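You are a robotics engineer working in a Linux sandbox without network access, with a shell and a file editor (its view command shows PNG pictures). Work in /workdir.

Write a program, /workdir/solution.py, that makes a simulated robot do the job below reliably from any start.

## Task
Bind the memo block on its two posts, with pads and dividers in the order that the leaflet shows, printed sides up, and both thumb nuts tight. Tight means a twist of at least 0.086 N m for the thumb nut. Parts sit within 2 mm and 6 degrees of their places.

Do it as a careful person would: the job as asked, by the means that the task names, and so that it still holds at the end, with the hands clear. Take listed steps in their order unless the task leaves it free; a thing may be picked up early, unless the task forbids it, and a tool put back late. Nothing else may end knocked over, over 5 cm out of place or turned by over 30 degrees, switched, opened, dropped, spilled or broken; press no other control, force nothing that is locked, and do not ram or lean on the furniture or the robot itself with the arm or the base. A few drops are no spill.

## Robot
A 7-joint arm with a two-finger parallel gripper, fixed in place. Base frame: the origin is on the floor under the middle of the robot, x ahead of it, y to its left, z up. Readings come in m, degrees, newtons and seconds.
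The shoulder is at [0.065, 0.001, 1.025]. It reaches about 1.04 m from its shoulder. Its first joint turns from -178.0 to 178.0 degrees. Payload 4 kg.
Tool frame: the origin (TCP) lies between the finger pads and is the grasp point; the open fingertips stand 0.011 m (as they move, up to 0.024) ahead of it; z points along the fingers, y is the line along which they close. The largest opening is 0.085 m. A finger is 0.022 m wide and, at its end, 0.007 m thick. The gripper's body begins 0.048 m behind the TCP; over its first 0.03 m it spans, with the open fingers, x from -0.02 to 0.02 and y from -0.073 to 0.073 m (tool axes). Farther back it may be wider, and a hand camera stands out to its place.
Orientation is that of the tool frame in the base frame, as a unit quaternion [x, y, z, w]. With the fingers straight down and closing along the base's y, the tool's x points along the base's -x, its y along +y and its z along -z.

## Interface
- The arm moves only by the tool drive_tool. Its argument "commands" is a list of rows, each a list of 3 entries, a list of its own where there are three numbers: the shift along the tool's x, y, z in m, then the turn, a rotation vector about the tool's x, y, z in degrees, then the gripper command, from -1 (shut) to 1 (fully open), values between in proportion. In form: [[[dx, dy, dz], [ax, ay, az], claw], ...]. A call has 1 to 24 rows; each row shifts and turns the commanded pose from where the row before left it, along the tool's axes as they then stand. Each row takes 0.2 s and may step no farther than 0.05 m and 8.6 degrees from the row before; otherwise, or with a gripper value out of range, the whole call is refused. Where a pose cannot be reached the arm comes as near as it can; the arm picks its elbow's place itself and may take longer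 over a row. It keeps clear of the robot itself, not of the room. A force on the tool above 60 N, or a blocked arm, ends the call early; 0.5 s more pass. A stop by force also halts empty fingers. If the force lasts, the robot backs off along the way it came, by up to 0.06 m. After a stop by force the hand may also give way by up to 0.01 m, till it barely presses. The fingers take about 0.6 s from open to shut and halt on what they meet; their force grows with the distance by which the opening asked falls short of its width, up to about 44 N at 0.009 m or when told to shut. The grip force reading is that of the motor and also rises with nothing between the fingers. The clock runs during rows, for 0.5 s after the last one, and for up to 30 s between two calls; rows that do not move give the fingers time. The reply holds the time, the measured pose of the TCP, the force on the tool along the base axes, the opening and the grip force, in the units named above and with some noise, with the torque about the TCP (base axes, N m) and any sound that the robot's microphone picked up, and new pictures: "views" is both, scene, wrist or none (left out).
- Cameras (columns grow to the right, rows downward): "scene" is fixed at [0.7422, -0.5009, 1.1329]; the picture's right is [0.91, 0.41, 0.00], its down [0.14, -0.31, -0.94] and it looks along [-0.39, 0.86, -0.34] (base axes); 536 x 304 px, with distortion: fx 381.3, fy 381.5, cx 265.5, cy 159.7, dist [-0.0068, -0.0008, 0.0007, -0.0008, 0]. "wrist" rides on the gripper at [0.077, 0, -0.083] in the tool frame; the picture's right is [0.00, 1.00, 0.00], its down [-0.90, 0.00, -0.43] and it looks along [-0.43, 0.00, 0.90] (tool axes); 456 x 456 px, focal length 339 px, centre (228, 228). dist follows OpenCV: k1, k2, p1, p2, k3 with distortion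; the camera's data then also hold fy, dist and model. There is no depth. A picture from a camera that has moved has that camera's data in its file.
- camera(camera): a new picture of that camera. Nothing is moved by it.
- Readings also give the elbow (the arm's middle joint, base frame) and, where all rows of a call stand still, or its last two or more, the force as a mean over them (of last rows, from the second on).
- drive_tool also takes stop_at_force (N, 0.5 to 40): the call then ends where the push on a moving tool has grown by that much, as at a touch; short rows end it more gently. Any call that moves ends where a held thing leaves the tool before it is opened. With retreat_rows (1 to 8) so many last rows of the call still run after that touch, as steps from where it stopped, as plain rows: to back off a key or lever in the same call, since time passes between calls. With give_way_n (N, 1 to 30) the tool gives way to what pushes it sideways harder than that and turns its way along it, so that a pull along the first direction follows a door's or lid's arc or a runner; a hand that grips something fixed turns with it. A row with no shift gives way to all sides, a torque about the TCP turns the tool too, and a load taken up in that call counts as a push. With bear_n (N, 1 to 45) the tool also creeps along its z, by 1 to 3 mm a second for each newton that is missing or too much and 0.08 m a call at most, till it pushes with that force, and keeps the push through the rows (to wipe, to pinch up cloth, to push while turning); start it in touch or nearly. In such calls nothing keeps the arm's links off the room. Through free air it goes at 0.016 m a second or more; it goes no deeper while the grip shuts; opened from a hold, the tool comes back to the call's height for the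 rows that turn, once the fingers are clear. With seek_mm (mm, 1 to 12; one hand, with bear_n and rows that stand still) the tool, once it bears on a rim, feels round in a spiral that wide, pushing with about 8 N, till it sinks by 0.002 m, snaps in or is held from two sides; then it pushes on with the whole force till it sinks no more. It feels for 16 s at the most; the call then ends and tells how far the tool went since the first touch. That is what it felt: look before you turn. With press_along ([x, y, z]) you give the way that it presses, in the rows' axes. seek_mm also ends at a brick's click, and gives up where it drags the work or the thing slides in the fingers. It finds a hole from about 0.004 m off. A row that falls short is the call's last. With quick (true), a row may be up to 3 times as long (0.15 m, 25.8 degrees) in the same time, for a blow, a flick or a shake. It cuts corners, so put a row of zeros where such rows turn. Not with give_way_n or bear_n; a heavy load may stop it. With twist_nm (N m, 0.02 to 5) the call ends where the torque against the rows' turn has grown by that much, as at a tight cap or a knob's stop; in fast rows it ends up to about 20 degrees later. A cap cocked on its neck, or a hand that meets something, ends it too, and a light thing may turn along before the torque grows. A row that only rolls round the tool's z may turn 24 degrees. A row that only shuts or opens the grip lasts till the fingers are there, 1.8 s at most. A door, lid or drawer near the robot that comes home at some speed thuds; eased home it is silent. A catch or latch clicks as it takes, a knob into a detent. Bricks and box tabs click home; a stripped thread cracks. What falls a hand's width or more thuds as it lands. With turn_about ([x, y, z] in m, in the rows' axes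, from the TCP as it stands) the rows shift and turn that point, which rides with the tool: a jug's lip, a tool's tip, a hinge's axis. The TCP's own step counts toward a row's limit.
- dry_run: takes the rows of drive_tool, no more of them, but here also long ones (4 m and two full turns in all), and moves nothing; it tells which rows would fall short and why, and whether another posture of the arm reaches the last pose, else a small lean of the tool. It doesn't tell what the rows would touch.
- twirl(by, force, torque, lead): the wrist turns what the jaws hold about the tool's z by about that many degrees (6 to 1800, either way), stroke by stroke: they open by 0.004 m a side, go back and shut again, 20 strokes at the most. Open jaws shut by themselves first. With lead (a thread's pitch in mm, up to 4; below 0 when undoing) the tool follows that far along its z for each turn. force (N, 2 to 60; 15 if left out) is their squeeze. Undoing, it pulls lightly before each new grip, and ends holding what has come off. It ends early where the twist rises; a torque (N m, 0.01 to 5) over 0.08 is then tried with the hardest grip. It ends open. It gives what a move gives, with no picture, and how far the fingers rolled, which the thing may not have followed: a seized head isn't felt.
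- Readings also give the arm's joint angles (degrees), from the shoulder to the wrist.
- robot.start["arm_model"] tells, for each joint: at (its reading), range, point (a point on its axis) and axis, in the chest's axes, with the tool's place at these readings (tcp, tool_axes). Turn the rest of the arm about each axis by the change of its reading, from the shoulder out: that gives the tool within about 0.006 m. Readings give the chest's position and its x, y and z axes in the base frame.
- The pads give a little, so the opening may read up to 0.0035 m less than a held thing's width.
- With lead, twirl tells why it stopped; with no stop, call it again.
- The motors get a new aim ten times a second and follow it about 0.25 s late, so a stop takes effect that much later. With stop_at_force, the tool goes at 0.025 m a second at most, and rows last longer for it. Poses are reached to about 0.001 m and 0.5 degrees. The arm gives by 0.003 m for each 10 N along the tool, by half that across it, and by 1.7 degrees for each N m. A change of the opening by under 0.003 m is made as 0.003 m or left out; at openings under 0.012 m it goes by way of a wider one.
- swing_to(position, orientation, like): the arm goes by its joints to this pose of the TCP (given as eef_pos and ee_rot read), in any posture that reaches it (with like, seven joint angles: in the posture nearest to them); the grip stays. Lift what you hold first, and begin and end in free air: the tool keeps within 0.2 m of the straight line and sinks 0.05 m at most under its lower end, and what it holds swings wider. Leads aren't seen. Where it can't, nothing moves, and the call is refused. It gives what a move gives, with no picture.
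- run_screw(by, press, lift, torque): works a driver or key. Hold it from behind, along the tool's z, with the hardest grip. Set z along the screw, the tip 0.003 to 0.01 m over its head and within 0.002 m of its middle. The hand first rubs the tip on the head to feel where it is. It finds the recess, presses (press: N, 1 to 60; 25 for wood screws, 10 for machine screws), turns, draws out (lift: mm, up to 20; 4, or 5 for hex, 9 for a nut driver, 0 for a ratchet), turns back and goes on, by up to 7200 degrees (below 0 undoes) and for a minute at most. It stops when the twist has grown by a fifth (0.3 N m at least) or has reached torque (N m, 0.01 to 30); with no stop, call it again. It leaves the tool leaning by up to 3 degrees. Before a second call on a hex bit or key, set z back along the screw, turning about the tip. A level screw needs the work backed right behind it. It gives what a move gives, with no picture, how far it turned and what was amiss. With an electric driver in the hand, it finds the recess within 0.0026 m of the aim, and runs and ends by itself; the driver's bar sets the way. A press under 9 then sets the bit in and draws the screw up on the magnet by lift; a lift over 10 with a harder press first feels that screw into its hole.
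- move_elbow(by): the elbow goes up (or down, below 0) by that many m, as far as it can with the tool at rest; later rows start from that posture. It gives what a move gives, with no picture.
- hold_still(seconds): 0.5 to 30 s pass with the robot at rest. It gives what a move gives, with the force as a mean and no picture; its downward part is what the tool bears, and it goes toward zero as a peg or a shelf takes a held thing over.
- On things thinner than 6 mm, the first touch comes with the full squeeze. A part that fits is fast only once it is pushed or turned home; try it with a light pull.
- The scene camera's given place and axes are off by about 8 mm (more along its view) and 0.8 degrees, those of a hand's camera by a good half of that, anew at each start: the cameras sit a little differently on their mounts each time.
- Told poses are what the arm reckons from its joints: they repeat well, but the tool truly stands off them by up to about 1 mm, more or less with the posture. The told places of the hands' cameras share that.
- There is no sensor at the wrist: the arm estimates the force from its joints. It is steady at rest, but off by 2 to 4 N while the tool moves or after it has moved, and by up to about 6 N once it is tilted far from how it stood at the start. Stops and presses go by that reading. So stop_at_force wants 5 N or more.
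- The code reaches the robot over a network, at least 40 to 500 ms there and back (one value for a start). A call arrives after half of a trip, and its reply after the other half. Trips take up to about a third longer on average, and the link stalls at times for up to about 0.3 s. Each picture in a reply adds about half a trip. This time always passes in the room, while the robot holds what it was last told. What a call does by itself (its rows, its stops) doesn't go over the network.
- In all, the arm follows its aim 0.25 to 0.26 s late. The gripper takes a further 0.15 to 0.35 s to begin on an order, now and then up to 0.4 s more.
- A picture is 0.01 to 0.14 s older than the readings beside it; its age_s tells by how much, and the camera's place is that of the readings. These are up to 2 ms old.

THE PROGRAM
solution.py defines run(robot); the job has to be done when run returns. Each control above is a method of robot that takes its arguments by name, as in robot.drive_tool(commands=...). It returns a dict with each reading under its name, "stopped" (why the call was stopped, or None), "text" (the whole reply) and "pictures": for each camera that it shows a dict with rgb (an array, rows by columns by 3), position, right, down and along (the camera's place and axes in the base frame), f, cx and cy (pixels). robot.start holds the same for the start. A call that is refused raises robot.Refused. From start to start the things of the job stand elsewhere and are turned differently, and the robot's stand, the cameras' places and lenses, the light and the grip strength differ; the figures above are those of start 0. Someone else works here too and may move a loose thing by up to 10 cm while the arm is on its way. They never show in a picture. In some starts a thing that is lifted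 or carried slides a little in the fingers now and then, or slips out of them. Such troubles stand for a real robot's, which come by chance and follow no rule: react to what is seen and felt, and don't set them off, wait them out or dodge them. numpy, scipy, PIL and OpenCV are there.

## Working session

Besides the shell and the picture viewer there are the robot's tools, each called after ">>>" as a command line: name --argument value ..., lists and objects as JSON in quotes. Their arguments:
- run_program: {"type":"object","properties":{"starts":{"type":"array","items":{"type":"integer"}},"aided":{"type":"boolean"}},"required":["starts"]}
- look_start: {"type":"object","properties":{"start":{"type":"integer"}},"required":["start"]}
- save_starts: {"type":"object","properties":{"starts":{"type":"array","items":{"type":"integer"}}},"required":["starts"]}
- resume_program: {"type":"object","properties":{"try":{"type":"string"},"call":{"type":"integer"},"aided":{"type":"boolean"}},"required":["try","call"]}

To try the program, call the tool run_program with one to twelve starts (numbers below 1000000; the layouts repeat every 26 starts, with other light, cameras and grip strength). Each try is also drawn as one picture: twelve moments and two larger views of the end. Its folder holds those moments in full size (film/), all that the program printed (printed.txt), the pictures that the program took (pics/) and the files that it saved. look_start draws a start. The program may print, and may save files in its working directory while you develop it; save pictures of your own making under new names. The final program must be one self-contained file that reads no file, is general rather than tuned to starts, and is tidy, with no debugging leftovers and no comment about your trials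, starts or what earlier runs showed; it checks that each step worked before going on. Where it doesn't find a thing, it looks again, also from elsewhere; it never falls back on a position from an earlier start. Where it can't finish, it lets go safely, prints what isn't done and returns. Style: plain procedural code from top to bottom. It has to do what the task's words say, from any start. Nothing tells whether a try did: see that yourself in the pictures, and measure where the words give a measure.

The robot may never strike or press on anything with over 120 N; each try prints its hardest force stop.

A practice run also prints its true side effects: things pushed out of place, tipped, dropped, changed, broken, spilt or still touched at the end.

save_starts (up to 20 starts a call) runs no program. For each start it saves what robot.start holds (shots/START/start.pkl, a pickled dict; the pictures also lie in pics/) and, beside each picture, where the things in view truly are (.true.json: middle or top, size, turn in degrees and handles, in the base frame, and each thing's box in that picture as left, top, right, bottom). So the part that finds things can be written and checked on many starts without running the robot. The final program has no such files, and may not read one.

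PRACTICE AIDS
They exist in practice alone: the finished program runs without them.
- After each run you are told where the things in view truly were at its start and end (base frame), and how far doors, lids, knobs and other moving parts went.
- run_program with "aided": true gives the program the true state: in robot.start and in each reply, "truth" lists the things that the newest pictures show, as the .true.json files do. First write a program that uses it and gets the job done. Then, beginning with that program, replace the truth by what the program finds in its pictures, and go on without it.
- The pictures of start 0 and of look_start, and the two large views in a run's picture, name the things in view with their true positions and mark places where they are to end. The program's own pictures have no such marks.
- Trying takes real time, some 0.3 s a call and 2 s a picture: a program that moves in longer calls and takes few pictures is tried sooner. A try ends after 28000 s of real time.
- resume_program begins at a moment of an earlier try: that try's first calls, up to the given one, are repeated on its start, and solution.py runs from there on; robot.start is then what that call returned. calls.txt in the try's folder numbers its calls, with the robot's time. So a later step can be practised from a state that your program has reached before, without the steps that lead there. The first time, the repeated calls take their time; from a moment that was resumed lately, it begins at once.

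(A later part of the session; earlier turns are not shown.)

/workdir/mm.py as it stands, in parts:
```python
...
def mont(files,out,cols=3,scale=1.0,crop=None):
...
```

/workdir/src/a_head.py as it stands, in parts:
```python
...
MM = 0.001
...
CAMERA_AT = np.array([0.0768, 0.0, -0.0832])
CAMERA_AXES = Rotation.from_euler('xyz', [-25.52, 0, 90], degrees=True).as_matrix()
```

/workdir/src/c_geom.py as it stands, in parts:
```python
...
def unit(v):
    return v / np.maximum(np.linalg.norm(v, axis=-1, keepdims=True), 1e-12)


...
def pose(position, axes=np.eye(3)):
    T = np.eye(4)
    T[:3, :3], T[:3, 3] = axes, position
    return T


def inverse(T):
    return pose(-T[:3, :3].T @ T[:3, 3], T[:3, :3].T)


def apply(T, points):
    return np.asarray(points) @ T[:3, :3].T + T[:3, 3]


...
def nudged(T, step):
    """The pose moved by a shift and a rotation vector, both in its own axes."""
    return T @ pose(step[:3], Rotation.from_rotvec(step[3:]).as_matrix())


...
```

```bash
cd /workdir && ls && ls src data runs | head -80
```

```text
ba0.py
data
geo0.py
mm.py
mont.py
mot.py
pics
runs
shots
solution.py
src
start0
tmp
truth.py
data:
mech12.pkl
mech12b.pkl
mech12c.pkl

runs:
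002_start1
004_start2
006_start2
007_start12
007_start18
007_start7
008_start12
009_start12
010_start12
011_start12
012_start12
013_start12
014_start12
015_start104
015_start105
015_start107
015_start109
015_start112
015_start113
015_start115
015_start116
015_start118
015_start122
015_start123
015_start129

src:
a_head.py
c_geom.py
d_arm.py
t_collect.py
t_mech.py
t_mech2.py
t_mech3.py
t_mech4.py
t_mech5.py
```

```bash
cd /workdir && cat src/a_head.py src/c_geom.py src/d_arm.py src/t_collect.py; cat ba0.py; cat mm.py truth.py
```

```text
"""Binds the memo block: stacks its parts on the two posts and tightens both thumb nuts."""
from types import SimpleNamespace as Record

import cv2
import numpy as np
from scipy.optimize import least_squares, linear_sum_assignment
from scipy.spatial.transform import Rotation

MM = 0.001
UP = np.array([0.0, 0.0, 1.0])
TABLE_Z = 0.74

# The arm and its hand, in the tool's axes where they belong to the tool.
SHOULDER = np.array([0.06, 0.0, 1.025])
WRIST_TO_TCP = 0.3095
WRIST_RANGE = (0.275, 0.726)
MAX_ROLL = 163.0
FULL_GAP = 0.085
TIP_BY_GAP = np.array([[0, 12, 25, 42, 51, 55, 68, 85], [23.9, 24.0, 23.7, 22.2, 20.8, 20.1, 16.8, 10.8]]) * MM
CAMERA_AT = np.array([0.0768, 0.0, -0.0832])
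CAMERA_AXES = Rotation.from_euler('xyz', [-25.52, 0, 90], degrees=True).as_matrix()


# ---------------------------------------------------------------- geometry

def unit(v):
    return v / np.maximum(np.linalg.norm(v, axis=-1, keepdims=True), 1e-12)


def wrap(degrees):
    return (degrees + 180.0) % 360.0 - 180.0


def turn(axis, degrees):
    return Rotation.from_euler(axis, degrees, degrees=True).as_matrix()


def pose(position, axes=np.eye(3)):
    T = np.eye(4)
    T[:3, :3], T[:3, 3] = axes, position
    return T


def inverse(T):
    return pose(-T[:3, :3].T @ T[:3, 3], T[:3, :3].T)


def apply(T, points):
    return np.asarray(points) @ T[:3, :3].T + T[:3, 3]


def shifted(T, by):
    return pose(T[:3, 3] + by, T[:3, :3])


def nudged(T, step):
    """The pose moved by a shift and a rotation vector, both in its own axes."""
    return T @ pose(step[:3], Rotation.from_rotvec(step[3:]).as_matrix())


def heading(v):
    return np.degrees(np.arctan2(v[1], v[0]))


def toward(degrees):
    return np.array([np.cos(np.radians(degrees)), np.sin(np.radians(degrees)), 0.0])


def bearing(point):
    return heading(point - SHOULDER)


def angle_between(a, b):
    return np.degrees(np.arccos(np.clip(unit(a) @ unit(b), -1, 1)))


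def fingers_down(yaw, lean=0.0):
    """Tool axes with the camera toward yaw; a lean takes the wrist away from the camera's side."""
    return turn('z', yaw) @ np.diag([1.0, -1.0, -1.0]) @ turn('y', lean)


def split_axes(axes):
    """Tool axes as a yaw of the upright tool and the rotation vector that then tips it."""
    across = np.cross(-UP, axes[:, 2])
    tip = unit(across) * np.arctan2(np.linalg.norm(across), -axes[2, 2])
    return heading(Rotation.from_rotvec(-tip).apply(axes[:, 0])), tip


def wrist_of(T):
    return T[:3, 3] - WRIST_TO_TCP * T[:3, 2]


def roll_of(T):
    """How far the camera is turned from pointing away from the robot: about the last joint's angle."""
    return wrap(split_axes(T[:3, :3])[0] - bearing(wrist_of(T)))


def reachable(T):
    span = np.linalg.norm(wrist_of(T) - SHOULDER)
    return WRIST_RANGE[0] < span < WRIST_RANGE[1] and abs(roll_of(T)) < MAX_ROLL


def tip_ahead(gap):
    return np.interp(gap, *TIP_BY_GAP)


# ---------------------------------------------------------------- moving the arm

def tool_pose(reading):
    return pose(reading['eef_pos'], Rotation.from_quat(reading['ee_rot']).as_matrix())


def note(job, reading, aim=None):
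    """Keeps a reply. The commanded pose is the aim, unless the arm has ended somewhere else."""
    job.reading, job.tool = reading, tool_pose(reading)
    off = inverse(job.tool if aim is None else aim) @ job.tool
    near = np.linalg.norm(off[:3, 3]) < 2.5 * MM and Rotation.from_matrix(off[:3, :3]).magnitude() < 0.025
    job.aim = aim if aim is not None and near else job.tool
    return near


def between(A, B, step=0.04):
    """Poses along the straight line from A to B; the tool turns the way that its last joint allows."""
    (yaw, tip), (_, end_tip) = split_axes(A[:3, :3]), split_axes(B[:3, :3])
    swing = roll_of(B) - roll_of(A) + wrap(bearing(wrist_of(B)) - bearing(wrist_of(A)))
    rotation = abs(swing) + np.degrees(np.linalg.norm(end_tip - tip))
    count = int(max(1, np.ceil(np.linalg.norm(B[:3, 3] - A[:3, 3]) / step), np.ceil(rotation / 8.0)))
    return [pose(A[:3, 3] + k * (B[:3, 3] - A[:3, 3]),
                 Rotation.from_rotvec(tip + k * (end_tip - tip)).as_matrix() @ fingers_down(yaw + k * swing))
            for k in np.arange(1, count + 1) / count]


def follow(job, path, gap=None, **options):
    """Drives through the poses, one row each. Tells whether the arm got to the last one unhindered."""
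    job.gap = job.gap if gap is None else gap
    claw = float(np.clip(2 * job.gap / FULL_GAP - 1, -1, 1))
    for first in range(0, len(path), 24):
        part, rows, before = path[first:first + 24], [], job.aim
        for T in part:
            step = inverse(before) @ T
            rows.append([step[:3, 3].tolist(), Rotation.from_matrix(step[:3, :3]).as_rotvec(degrees=True).tolist(), claw])
            before = T
        reading = job.robot.drive_tool(commands=rows, views='none', **options)
        if reading['stopped']:
            line = unit(part[-1][:3, 3] - job.aim[:3, 3])
            note(job, reading, shifted(job.aim, line * (line @ (reading['eef_pos'] - job.aim[:3, 3]))))
            return False
        if first + 24 < len(path) and np.linalg.norm(reading['eef_pos'] - before[:3, 3]) < 0.01:
            job.aim = before
        elif not note(job, reading, before):
            return False
    return True


def move(job, *goals, gap=None, step=0.04):
    path = [job.aim]
    for goal in goals:
        path += between(path[-1], goal, step)
    return follow(job, path[1:] + [path[-1]], gap)

import pickle,time
def run(robot):
    job=Record(robot=robot,gap=FULL_GAP); note(job,robot.start)
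    T={}
    def upd(r):
        for t in r.get('truth',[]):
            if not any(k[0]==t['name'] and np.linalg.norm(np.array(k[1])-t['centre'])<0.02 for k in T): T[(t['name'],tuple(t['centre']))]=t
    upd(robot.start)
    out=[]
    def shot(tag,*G,gap=FULL_GAP):
        ok=move(job,*G,gap=gap)
        r=robot.camera(camera='wrist'); upd(r)
        out.append(dict(tag=tag,pic=r['pictures']['wrist'],tool=job.tool,gap=job.reading['finger_gap'],truth=r['truth']))
    def cam(p,yaw,lean):
        R=fingers_down(yaw,lean); return pose(np.array(p)-R@CAMERA_AT,R)
    base=[t for t in T.values() if 'base' in t['name']][0]
    b=np.array(base['centre']); az=bearing(b)
    for k in (2,1,0,-1,-2):
        a=az+20*k
        shot('survey',cam(SHOULDER*[1,1,0]+toward(a)*0.46+UP*1.22,a,40))
    shot('leaflet',cam(SHOULDER*[1,1,0]+toward(az)*0.42+UP*1.2,az,64))
    y=base['yaw']
    y=y if abs(wrap(y+90-az))<90 else y+180
    shot('base',cam(b*[1,1,0]+UP*0.98,y+90,16))
    for yy in (y,y+180):
        G=cam(b*[1,1,0]+UP*0.97+toward(yy)*0.02,yy,12)
        if reachable(G): shot('base',G)
    move(job,shifted(job.aim,UP*0.03))
    things=[t for t in T.values() if any(w in t['name'] for w in ('paper pad','tab divider','memo cover','binding strip','thumb nut'))]
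    for t in sorted(things,key=lambda t:bearing(np.array(t['centre']))):
        c=np.array(t['centre']); a=bearing(c); r=np.linalg.norm((c-SHOULDER)[:2])
        if r>0.8: G=cam(c*[1,1,0]+UP*0.96-toward(a)*0.04,a,28)
        else: G=cam(c*[1,1,0]+UP*0.96,a,16)
        shot(t['name'],G)
        y=t['yaw'] if abs(wrap(t['yaw']-a))<90 else t['yaw']+180
        if 'nut' in t['name']: y=a
        for lean in (12,24,36):
            R=fingers_down(y,lean); H=pose(c+UP*0.07-R[:,2]*0.02,R)
            if reachable(H) and not (r>0.7 and 30<a-az+45<68):
                shot(t['name']+' 2',H,gap=0.064); move(job,shifted(H,UP*0.04)); break
    pickle.dump(dict(start={k:v for k,v in robot.start.items()},shots=out,truth=list(T.values())),open('out.pkl','wb'))
import pickle,numpy as np,cv2,time
from scipy.spatial.transform import Rotation as Rot
from scipy.optimize import least_squares
out=pickle.load(open('runs/004_start2/out.pkl','rb'))
V=[]
for r in out:
    p=r['pictures']['wrist']; Rc=np.c_[p['right'],p['down'],p['along']]
    U,_,Vt=np.linalg.svd(Rc); Rc=U@Vt
    Rt=Rot.from_quat(r['ee_rot']).as_matrix()
    V.append(dict(rgb=p['rgb'],R=Rc,p=np.array(p['position']),f=p['f']))
    if __name__=='__main__': print(np.round(Rt.T@(p['position']-np.array(r['eef_pos'])),4),np.round(Rot.from_matrix(Rt.T@Rc).as_euler('xyz',degrees=True),2),p['age_s'])
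sift=cv2.SIFT_create(contrastThreshold=0.015)
for v in V:
    g=cv2.cvtColor(v['rgb'],cv2.COLOR_RGB2GRAY)
    k,d=sift.detectAndCompute(g,None); v['k']=np.array([q.pt for q in k]); v['d']=d
def rays(v,uv,x):
    d=np.c_[(uv-227.5)/v['f'],np.ones(len(uv))]@(v['R']@Rot.from_rotvec(x[3:6]).as_matrix()).T
    return v['p']+v['R']@x[:3],d/np.linalg.norm(d,axis=1)[:,None]
def gap(a,b,ua,ub,x):
    pa,da=rays(a,ua,x);pb,db=rays(b,ub,x); n=np.cross(da,db); s=np.linalg.norm(n,axis=1)
    ta=np.einsum('ij,ij->i',np.cross(pb-pa,db),n)/s**2
    return n@(pb-pa)/s, pa+da*ta[:,None],ta
M=[]
for i in range(len(V)):
  for j in range(i):
    m=[a for a,b in cv2.BFMatcher().knnMatch(V[i]['d'],V[j]['d'],2) if a.distance<0.7*b.distance]
    if len(m)<3: continue
    ua=V[i]['k'][[q.queryIdx for q in m]];ub=V[j]['k'][[q.trainIdx for q in m]]
    g,P,t=gap(V[i],V[j],ua,ub,np.zeros(6)); ok=(abs(g)<0.02)&(P[:,2]>0.7)&(P[:,2]<1.05)&(t>0.12)&(np.linalg.norm(ua-ub,axis=1)>3)
    if ok.sum()>3: M.append((i,j,ua[ok],ub[ok]))
def res(x): return np.concatenate([gap(V[i],V[j],a,b,x)[0]*1000 for i,j,a,b in M]+[x[:3]/0.02,x[3:]/0.04])
s=least_squares(res,np.zeros(6),loss='cauchy',f_scale=1.0,x_scale=0.01); s=least_squares(res,s.x,loss='cauchy',f_scale=0.3,x_scale=0.01)
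X=s.x
if __name__=='__main__':
  print(np.round(X[:3]*1000,2),np.round(np.degrees(X[3:]),3))
  for i,j,a,b in M:
    g,P,t=gap(V[i],V[j],a,b,X); print(i,j,len(g),np.round(np.median(g)*1000,2),np.round(np.median(abs(g))*1000,2),np.round(np.median(P[:,2]),4))
import sys,cv2,numpy as np
def mont(files,out,cols=3,scale=1.0,crop=None):
    ims=[]
    for f in files:
        im=cv2.imread(f) if isinstance(f,str) else f
        if crop: im=im[crop[1]:crop[3],crop[0]:crop[2]]
        im=cv2.resize(im,None,fx=scale,fy=scale,interpolation=cv2.INTER_CUBIC if scale>1 else cv2.INTER_AREA)
        if isinstance(f,str): cv2.putText(im,f.split('/')[-1][:3],(3,14),0,0.5,(0,255,255),1)
        ims.append(im)
    h=max(i.shape[0] for i in ims);w=max(i.shape[1] for i in ims)
    ims=[cv2.copyMakeBorder(i,0,h-i.shape[0],0,w-i.shape[1],0) for i in ims]
    while len(ims)%cols: ims.append(np.zeros_like(ims[0]))
    cv2.imwrite(out,np.vstack([np.hstack(ims[i:i+cols]) for i in range(0,len(ims),cols)]))
if __name__=='__main__':
    d=sys.argv[1]; cols=int(sys.argv[2]); sc=float(sys.argv[3])
    import glob
    mont([sorted(glob.glob(f'{d}/pics/{int(n):03d}_wrist.png'))[0] for n in sys.argv[4:]],'/workdir/tmp/m.png',cols,sc)
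import json,pickle
def truth(s):
    T={}
    for c in ['scene','wrist']:
        for t in json.load(open(f'/workdir/shots/{s}/pics/000_{c}.true.json'))['things']:
            T[(t['name'],tuple(t['centre']))]=t
    return [t for k,t in sorted(T.items())]
```

```bash
cd /workdir && for s in 104 105 107 109 112 113 115 116 118 122 123 129; do cp runs/015_start$s/out.pkl data/d$s.pkl; done; python3 - <<'E'
import pickle,cv2,mm
d=pickle.load(open('data/d104.pkl','rb'))
print([s['tag'] for s in d['shots']])
for t in d['truth']: print(t)
mm.mont([s['pic']['rgb'][...,::-1].copy() for s in d['shots'][:9]],'tmp/m.png',3,1.0)
E
```

```text
['survey', 'survey', 'survey', 'survey', 'survey', 'leaflet', 'base', 'base', 'base', 'brass binding strip', 'brass binding strip 2', 'yellow paper pad', 'yellow paper pad 2', 'white tab divider', 'white tab divider 2', 'floral memo cover', 'floral memo cover 2', 'purple tab divider', 'purple tab divider 2', 'thumb nut', 'thumb nut 2', 'thumb nut', 'thumb nut 2', 'teal tab divider', 'teal tab divider 2', 'pink paper pad', 'pink paper pad 2', 'blue paper pad', 'blue paper pad 2', 'orange paper pad', 'orange paper pad 2', 'red tab divider', 'red tab divider 2', 'green paper pad', 'green paper pad 2']
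{'name': 'memo block base', 'centre': [0.394, 0.421, 0.773], 'size': [0.14, 0.074, 0.067], 'yaw': 118.0, 'tilt': 0, 'foot_top_z': [0.74, 0.807]}
{'name': 'blue paper pad', 'centre': [0.115, 0.451, 0.757], 'size': [0.12, 0.052, 0.004], 'yaw': 115.0, 'tilt': 0, 'foot_top_z': [0.755, 0.759]}
{'name': 'purple tab divider', 'centre': [0.563, 0.231, 0.754], 'size': [0.12, 0.06, 0.002], 'yaw': -45.0, 'tilt': 0, 'foot_top_z': [0.753, 0.755]}
{'name': 'green paper pad', 'centre': [0.01, 0.553, 0.755], 'size': [0.12, 0.052, 0.004], 'yaw': -48.0, 'tilt': 0, 'foot_top_z': [0.753, 0.757]}
{'name': 'teal tab divider', 'centre': [0.244, 0.561, 0.754], 'size': [0.12, 0.06, 0.002], 'yaw': -48.0, 'tilt': 0, 'foot_top_z': [0.753, 0.755]}
{'name': 'yellow paper pad', 'centre': [0.479, 0.006, 0.752], 'size': [0.12, 0.052, 0.004], 'yaw': -155.0, 'tilt': 12, 'foot_top_z': [0.736, 0.768]}
{'name': 'red tab divider', 'centre': [0.107, 0.438, 0.754], 'size': [0.12, 0.06, 0.002], 'yaw': -48.0, 'tilt': 0, 'foot_top_z': [0.753, 0.755]}
{'name': 'orange paper pad', 'centre': [0.144, 0.734, 0.753], 'size': [0.12, 0.052, 0.004], 'yaw': 26.0, 'tilt': 10, 'foot_top_z': [0.74, 0.766]}
{'name': 'white tab divider', 'centre': [0.668, 0.125, 0.754], 'size': [0.12, 0.06, 0.002], 'yaw': -45.0, 'tilt': 0, 'foot_top_z': [0.753, 0.755]}
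{'name': 'pink paper pad', 'centre': [0.191, 0.595, 0.757], 'size': [0.12, 0.052, 0.004], 'yaw': 62.0, 'tilt': 2, 'foot_top_z': [0.753, 0.761]}
{'name': 'floral memo cover', 'centre': [0.674, 0.266, 0.744], 'size': [0.12, 0.052, 0.002], 'yaw': 15.0, 'tilt': 3, 'foot_top_z': [0.74, 0.749]}
{'name': 'brass binding strip', 'centre': [0.541, -0.002, 0.754], 'size': [0.112, 0.014, 0.002], 'yaw': -46.0, 'tilt': 0, 'foot_top_z': [0.753, 0.755]}
{'name': 'thumb nut', 'centre': [0.359, 0.232, 0.746], 'size': [0.022, 0.022, 0.013], 'yaw': -73.0, 'tilt': 0, 'foot_top_z': [0.74, 0.753]}
{'name': 'thumb nut', 'centre': [0.235, 0.365, 0.746], 'size': [0.022, 0.022, 0.013], 'yaw': 90.0, 'tilt': 0, 'foot_top_z': [0.74, 0.753]}
{'name': 'pad board', 'centre': [0.128, 0.558, 0.746], 'size': [0.286, 0.264, 0.013], 'yaw': -48.0, 'tilt': 0, 'foot_top_z': [0.74, 0.753]}
{'name': 'memo block leaflet', 'centre': [0.532, 0.532, 0.873], 'size': [0.42, 0.193, 0.265], 'yaw': -45.0, 'tilt': 0, 'foot_top_z': [0.74, 1.005]}
{'name': 'cover board', 'centre': [0.553, 0.116, 0.746], 'size': [0.286, 0.264, 0.013], 'yaw': -45.0, 'tilt': 0, 'foot_top_z': [0.74, 0.753]}
{'name': 'front panel', 'centre': [0.807, -0.194, 0.779], 'size': [0.086, 0.006, 0.07], 'yaw': 135.0, 'tilt': 0, 'foot_top_z': [0.744, 0.814]}
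{'name': 'end wall', 'centre': [0.85, -0.107, 0.783], 'size': [0.006, 0.076, 0.078], 'yaw': -45.0, 'tilt': 0, 'foot_top_z': [0.744, 0.822]}
```

View /workdir/tmp/m.png

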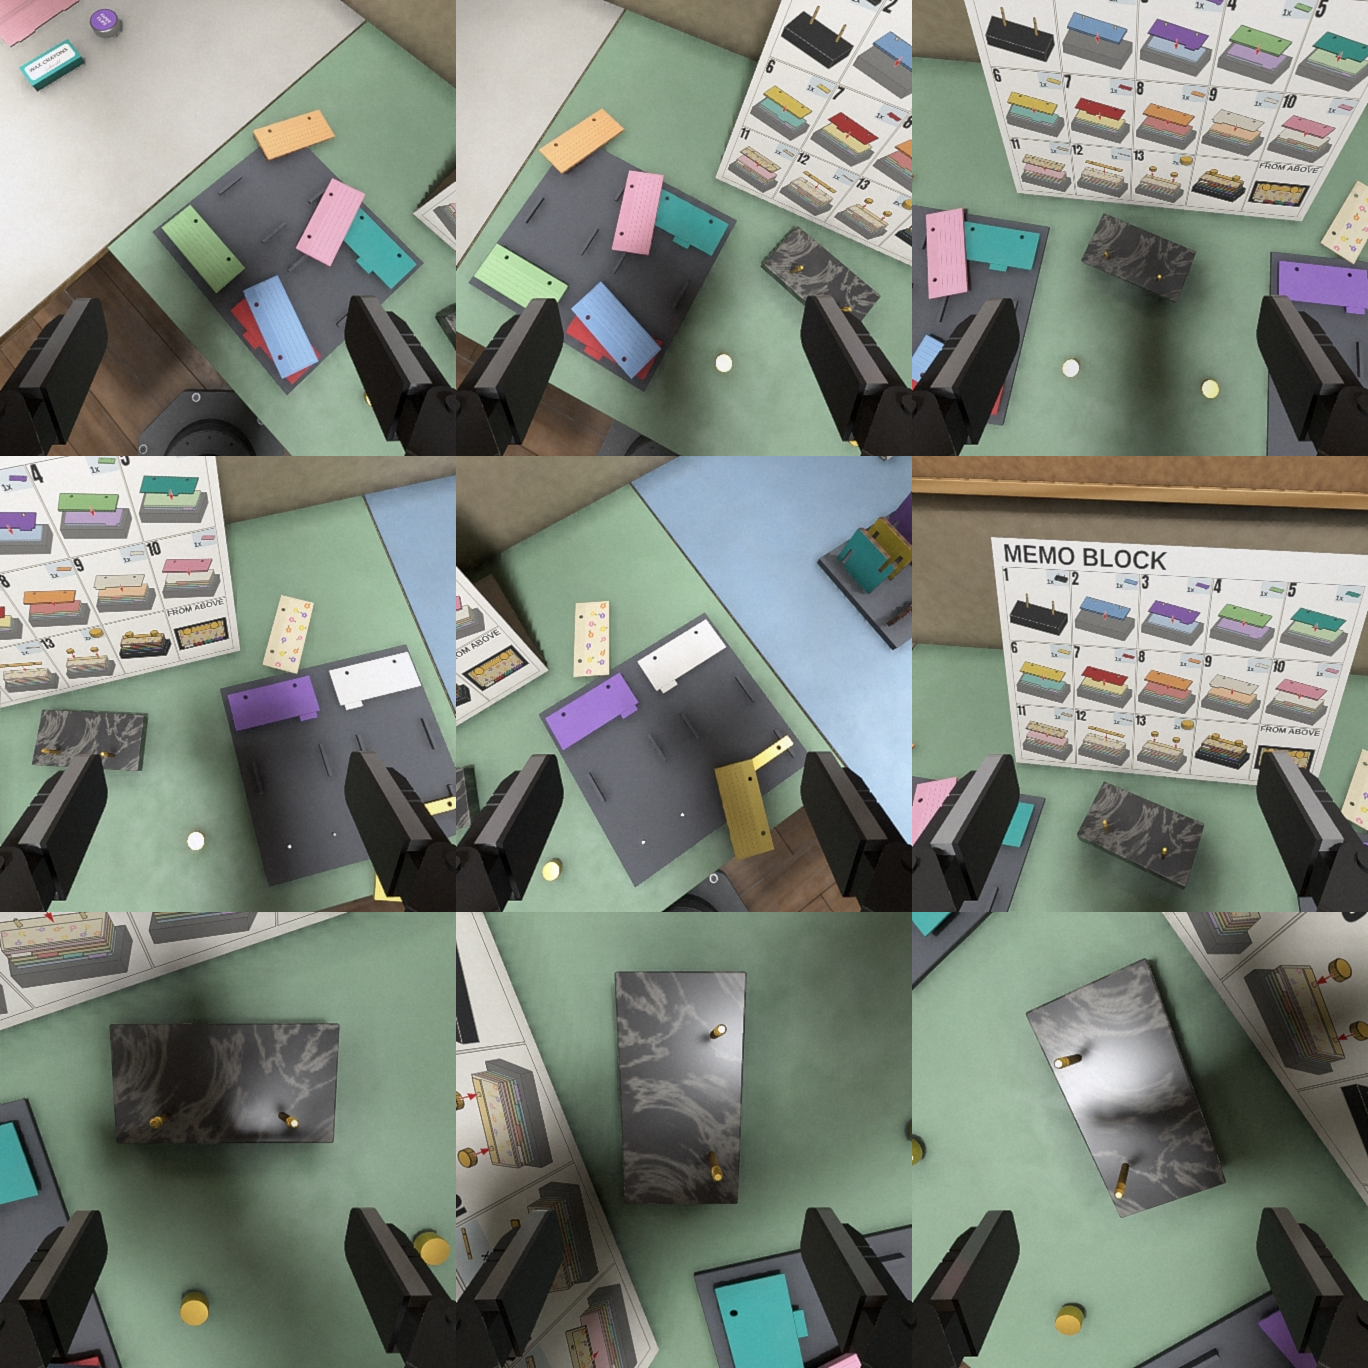

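```bash
cd /workdir && python3 - <<'E'
import pickle,cv2,mm
d=pickle.load(open('data/d113.pkl','rb'))
print([s['tag'] for s in d['shots']][9:])
mm.mont([s['pic']['rgb'][...,::-1].copy() for s in d['shots'][9:]],'tmp/m.png',6,0.62)
E
```

```text
['thumb nut', 'thumb nut 2', 'brass binding strip', 'brass binding strip 2', 'white tab divider', 'white tab divider 2', 'yellow paper pad', 'purple tab divider', 'purple tab divider 2', 'floral memo cover', 'floral memo cover 2', 'thumb nut', 'thumb nut 2', 'teal tab divider', 'teal tab divider 2', 'orange paper pad', 'orange paper pad 2', 'blue paper pad', 'blue paper pad 2', 'red tab divider', 'red tab divider 2', 'pink paper pad', 'pink paper pad 2', 'green paper pad', 'green paper pad 2']
```

View /workdir/tmp/m.png

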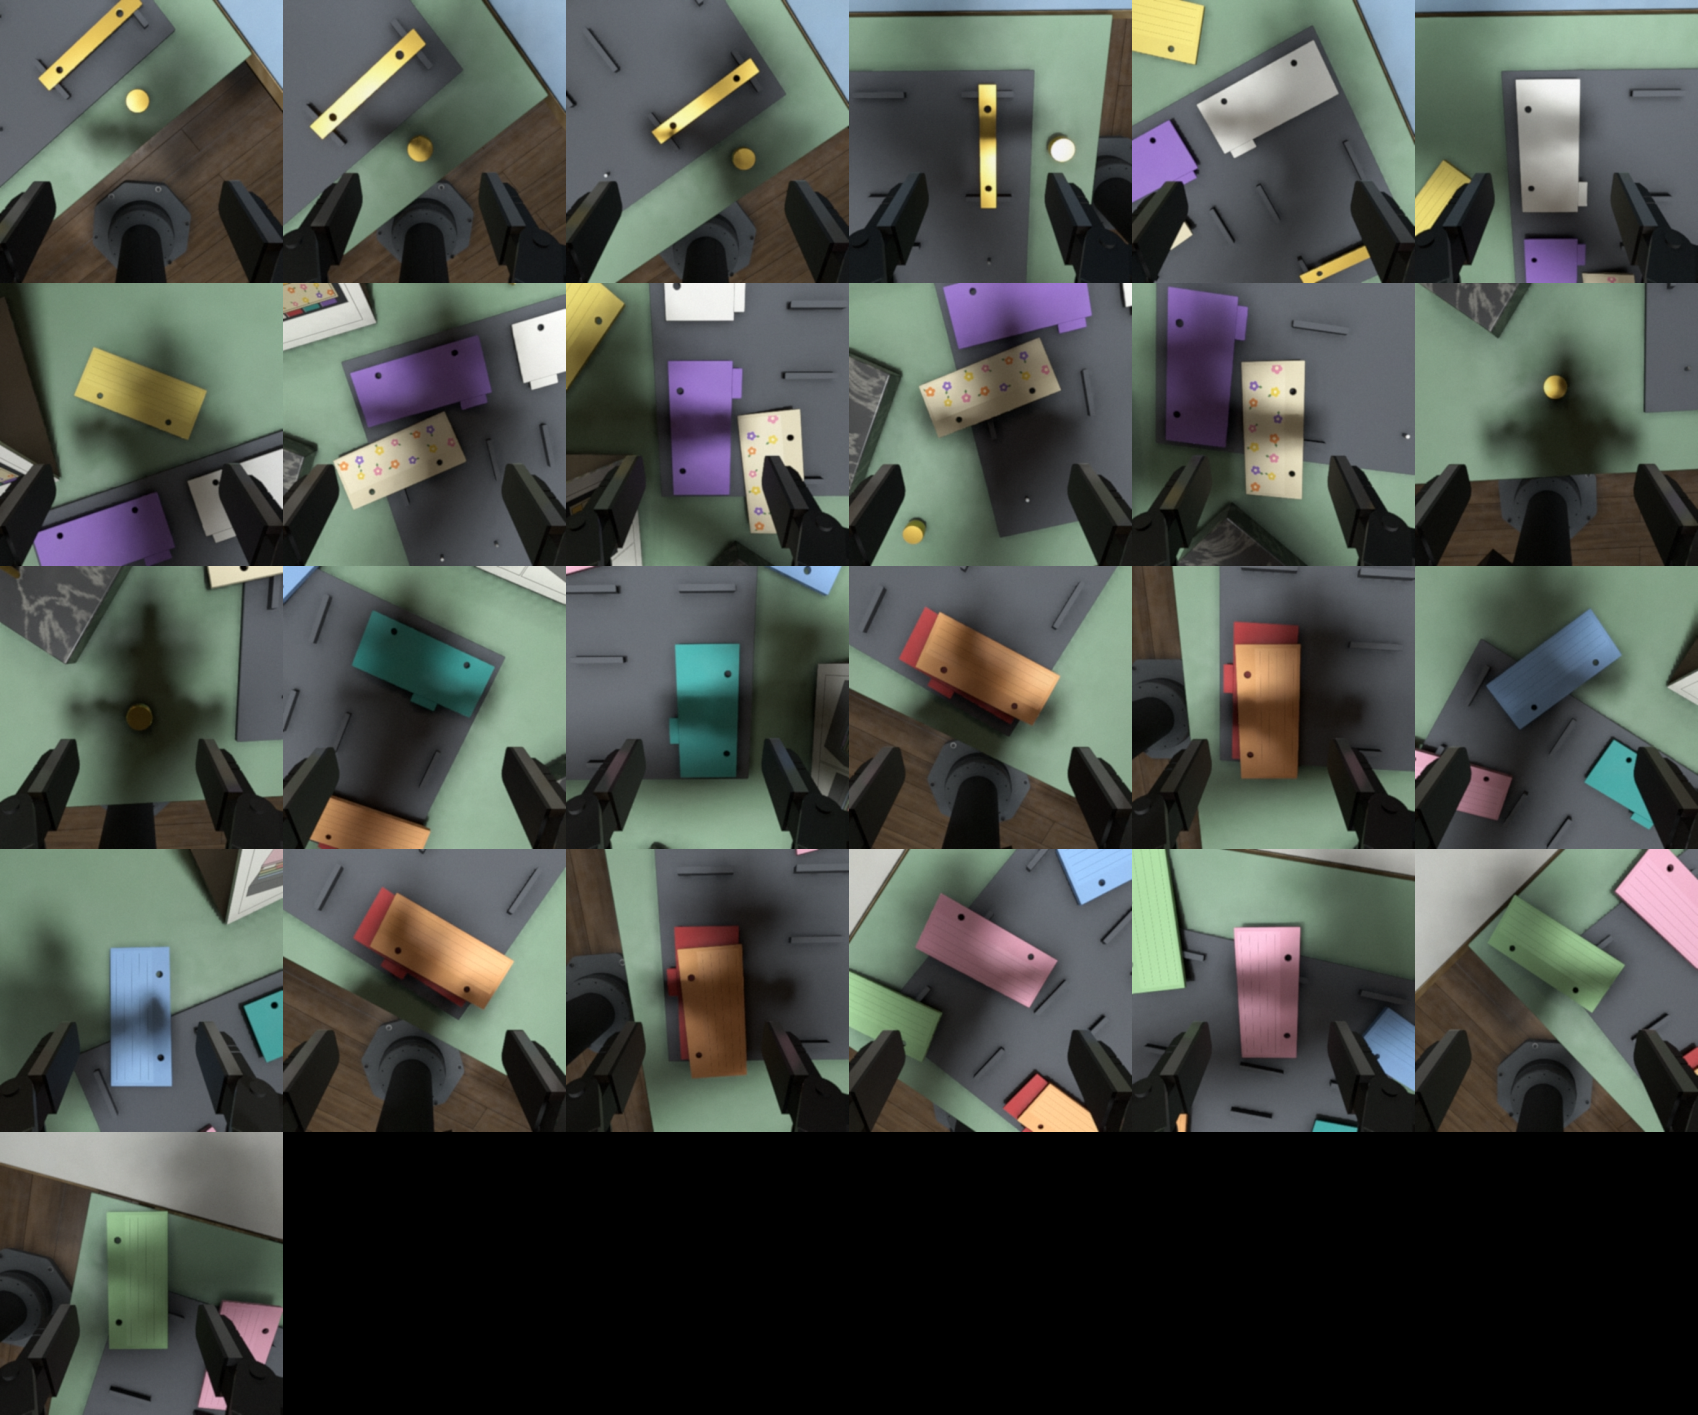

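```bash
cd /workdir && cat > src/e_cam.py <<'E'


# ---------------------------------------------------------------- pictures

def make_view(picture, gap):
    """A picture with the told place of its camera and a mask of what the fingers leave free."""
    axes = Rotation.from_matrix(np.c_[picture['right'], picture['down'], picture['along']]).as_matrix()
    told = pose(picture['position'], axes)
    view = Record(rgb=np.asarray(picture['rgb'], np.float32), told=told, camera=told, f=picture['f'],
                  centre=np.array([picture['cx'], picture['cy']]) - 0.5)
    view.tool = told @ inverse(pose(CAMERA_AT, CAMERA_AXES))
    view.gap = gap
    return view


def project(view, points):
    local = apply(inverse(view.camera), points)
    return view.centre + view.f * local[..., :2] / np.maximum(local[..., 2:], 0.005)


def rays(camera, view, pixels):
    return unit(np.c_[(pixels - view.centre) / view.f, np.ones(len(pixels))] @ camera[:3, :3].T)


def sample(image, pixels):
    """The image's values at the pixels, which form an array of rows by columns by 2; zero outside."""
    return cv2.remap(image, pixels.astype(np.float32), None, cv2.INTER_LINEAR)


def calibrate_mount(views):
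    """How the hand camera sits off its told place, from spots that several views share."""
    sift = cv2.SIFT_create(contrastThreshold=0.015)
    spots = []
    for view in views:
        points, looks = sift.detectAndCompute(cv2.cvtColor(view.rgb.astype(np.uint8), cv2.COLOR_RGB2GRAY), None)
        spots.append((np.array([p.pt for p in points]) - 0.25, looks))

    def miss(pair, mount):
        a, b, at_a, at_b = pair
        A, B = nudged(a.told, mount), nudged(b.told, mount)
        ray_a, ray_b = rays(A, a, at_a), rays(B, b, at_b)
        normal = np.cross(ray_a, ray_b)
        size = np.linalg.norm(normal, axis=1) + 1e-9
        depth = np.sum(np.cross(B[:3, 3] - A[:3, 3], ray_b) * normal, axis=1) / size ** 2
        return normal @ (B[:3, 3] - A[:3, 3]) / size, depth, A[2, 3] + depth * ray_a[:, 2]

    pairs = []
    for i in range(len(views)):
        for j in range(i):
            found = [m for m, other in cv2.BFMatcher().knnMatch(spots[i][1], spots[j][1], 2)
                     if m.distance < 0.7 * other.distance]
            if len(found) > 3:
                at_a, at_b = spots[i][0][[m.queryIdx for m in found]], spots[j][0][[m.trainIdx for m in found]]
                gap, depth, height = miss((views[i], views[j], at_a, at_b), np.zeros(6))
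                good = (abs(gap) < 0.02) & (depth > 0.12) & (abs(height - 0.87) < 0.17) & (np.hypot(*(at_a - at_b).T) > 3)
                if good.sum() > 3:
                    pairs.append((views[i], views[j], at_a[good], at_b[good]))

    def misses(mount):
        return np.concatenate([miss(pair, mount)[0] / MM for pair in pairs] + [mount[:3] / 0.02, mount[3:] / 0.04])

    mount = np.zeros(6)
    for tolerance in (1.0, 0.3):
        mount = least_squares(misses, mount, loss='cauchy', f_scale=tolerance, x_scale=0.01).x
    return mount
E
cat > lib.py <<'E'
import pickle,glob,time,sys,os
import mm
def load_src(g,names=None):
    for f in sorted(glob.glob('/workdir/src/[a-s]_*.py')):
        exec(compile(open(f).read(),f,'exec'),g)
load_src(globals())
np.set_printoptions(precision=2,suppress=True,linewidth=200)
STARTS=sorted(int(os.path.basename(f)[1:-4]) for f in glob.glob('/workdir/data/d*.pkl'))
def data(s): return pickle.load(open(f'/workdir/data/d{s}.pkl','rb'))
SHORT={'blue paper pad':'blue','green paper pad':'green','yellow paper pad':'yellow','orange paper pad':'orange','pink paper pad':'pink','purple tab divider':'purple','teal tab divider':'teal','red tab divider':'red','white tab divider':'white','floral memo cover':'cover','brass binding strip':'strip','thumb nut':'nut','memo block base':'base'}
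def bgr(v): return np.clip(v.rgb[...,::-1],0,255).astype(np.uint8).copy()
E
cat > t1.py <<'E'
from lib import *
M={}
for s in STARTS:
    d=data(s); V=[make_view(x['pic'],x['gap']) for x in d['shots']]
    n=sum(x['tag'] in('survey','leaflet','base') for x in d['shots'])
    t=time.time(); m=calibrate_mount(V[:n]); t=time.time()-t
    m2=calibrate_mount(V); M[s]=(m,m2)
    f=lambda m:np.r_[CAMERA_AXES@m[:3]*1000,np.degrees(m[3:])]
    print(s,n,f(m),f(m)-f(m2),round(t,1))
pickle.dump(M,open('tmp/mounts.pkl','wb'))
print(np.abs(inverse(V[0].tool)@d['shots'][0]['tool']-np.eye(4)).max(), d['shots'][0]['pic']['position'],d['shots'][0]['pic']['right'])
E
python3 t1.py
```

```text
104 9 [ 2.94  1.08  0.79 -0.3   0.05  0.51] [-0.    0.13  0.02 -0.   -0.03 -0.02] 1.6
105 9 [-0.8   4.29 -0.25 -0.17  0.15 -0.02] [-1.85  0.61  0.25 -0.26  0.18  0.24] 1.7
107 9 [-3.13  1.8   5.37  0.11  0.13 -0.14] [ 0.04  0.19  0.24 -0.02 -0.04 -0.01] 1.5
109 9 [-3.55 -4.21 -1.19 -0.1   0.18  0.21] [-0.03 -0.02 -0.01  0.03  0.02  0.02] 1.2
112 8 [-0.41  2.58 -1.11  0.12  0.29  0.07] [ 0.06 -0.29  0.03 -0.03  0.05  0.03] 1.3
113 9 [-5.87  2.65  3.05  0.35 -0.29  0.13] [ 0.6  -0.72  0.31 -0.24  0.1   0.04] 1.0
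115 9 [ 1.37  5.13 18.74 -0.09 -3.44  4.11] [-3.06 11.22 27.67 -0.09 -2.99  4.1 ] 1.9
116 9 [ 0.07 -2.57  0.94  0.23 -0.04 -0.14] [-0.46 -0.01 -0.15  0.04 -0.02 -0.02] 1.2
118 9 [ 0.34  2.38 -3.23  0.15 -0.02 -0.5 ] [ 0.06  0.15  0.07 -0.01 -0.03 -0.02] 1.2
122 9 [ 0.75 -0.88  0.4  -0.36 -0.62 -0.2 ] [-0.2   0.38 -0.19  0.06 -0.1  -0.05] 0.8
123 9 [ 4.09  2.06  2.08 -0.13  0.36  0.31] [-0.1   0.06 -0.02  0.01 -0.03 -0.01] 1.2
129 9 [-0.01 -2.28 -0.17 -0.21  0.53 -0.14] [ 0.2   0.18  0.08 -0.04 -0.02  0.01] 1.0
0.0013602330955716623 [0.08 0.46 1.22] [ 1.   -0.03  0.  ]
```

```bash
cd /workdir && python3 - <<'E'
from lib import *
d=data(115)
for x in d['shots'][:9]:
    v=make_view(x['pic'],x['gap']); print(x['tag'],x['pic'].get('age_s'),(inverse(v.tool)@x['tool'])[:3,3]*1000, [(t['name'][:10],t['centre']) for t in x['truth'] if 'base' in t['name'] or 'leaf' in t['name']])
mm.mont([s['pic']['rgb'][...,::-1].copy() for s in d['shots'][:9]],'tmp/m.png',3,0.8)
E
```

```text
survey 0.047 [ 0.12 -0.21  0.21] [('memo block', [0.586, 0.048, 0.773])]
survey 0.04 [0.1  0.1  0.05] [('memo block', [0.586, 0.048, 0.773])]
survey 0.043 [-0.28  0.14  0.14] [('memo block', [0.586, 0.048, 0.773])]
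survey 0.016 [ 0.12 -0.11  0.23] [('memo block', [0.586, 0.048, 0.773])]
survey 0.016 [-0.13  0.11  0.27] [('memo block', [0.586, 0.048, 0.773])]
leaflet 0.023 [-0.25 -0.25  0.19] [('memo block', [0.586, 0.048, 0.773])]
base 0.016 [-0.25  0.03  0.11] [('memo block', [0.586, 0.048, 0.773])]
base 0.033 [-0.19  1.04  0.62] [('memo block', [0.586, 0.048, 0.773]), ('memo block', [0.809, 0.008, 0.873])]
base 0.031 [-0.65 -0.09  0.26] [('memo block', [0.586, 0.048, 0.773]), ('memo block', [0.809, 0.008, 0.873])]
```

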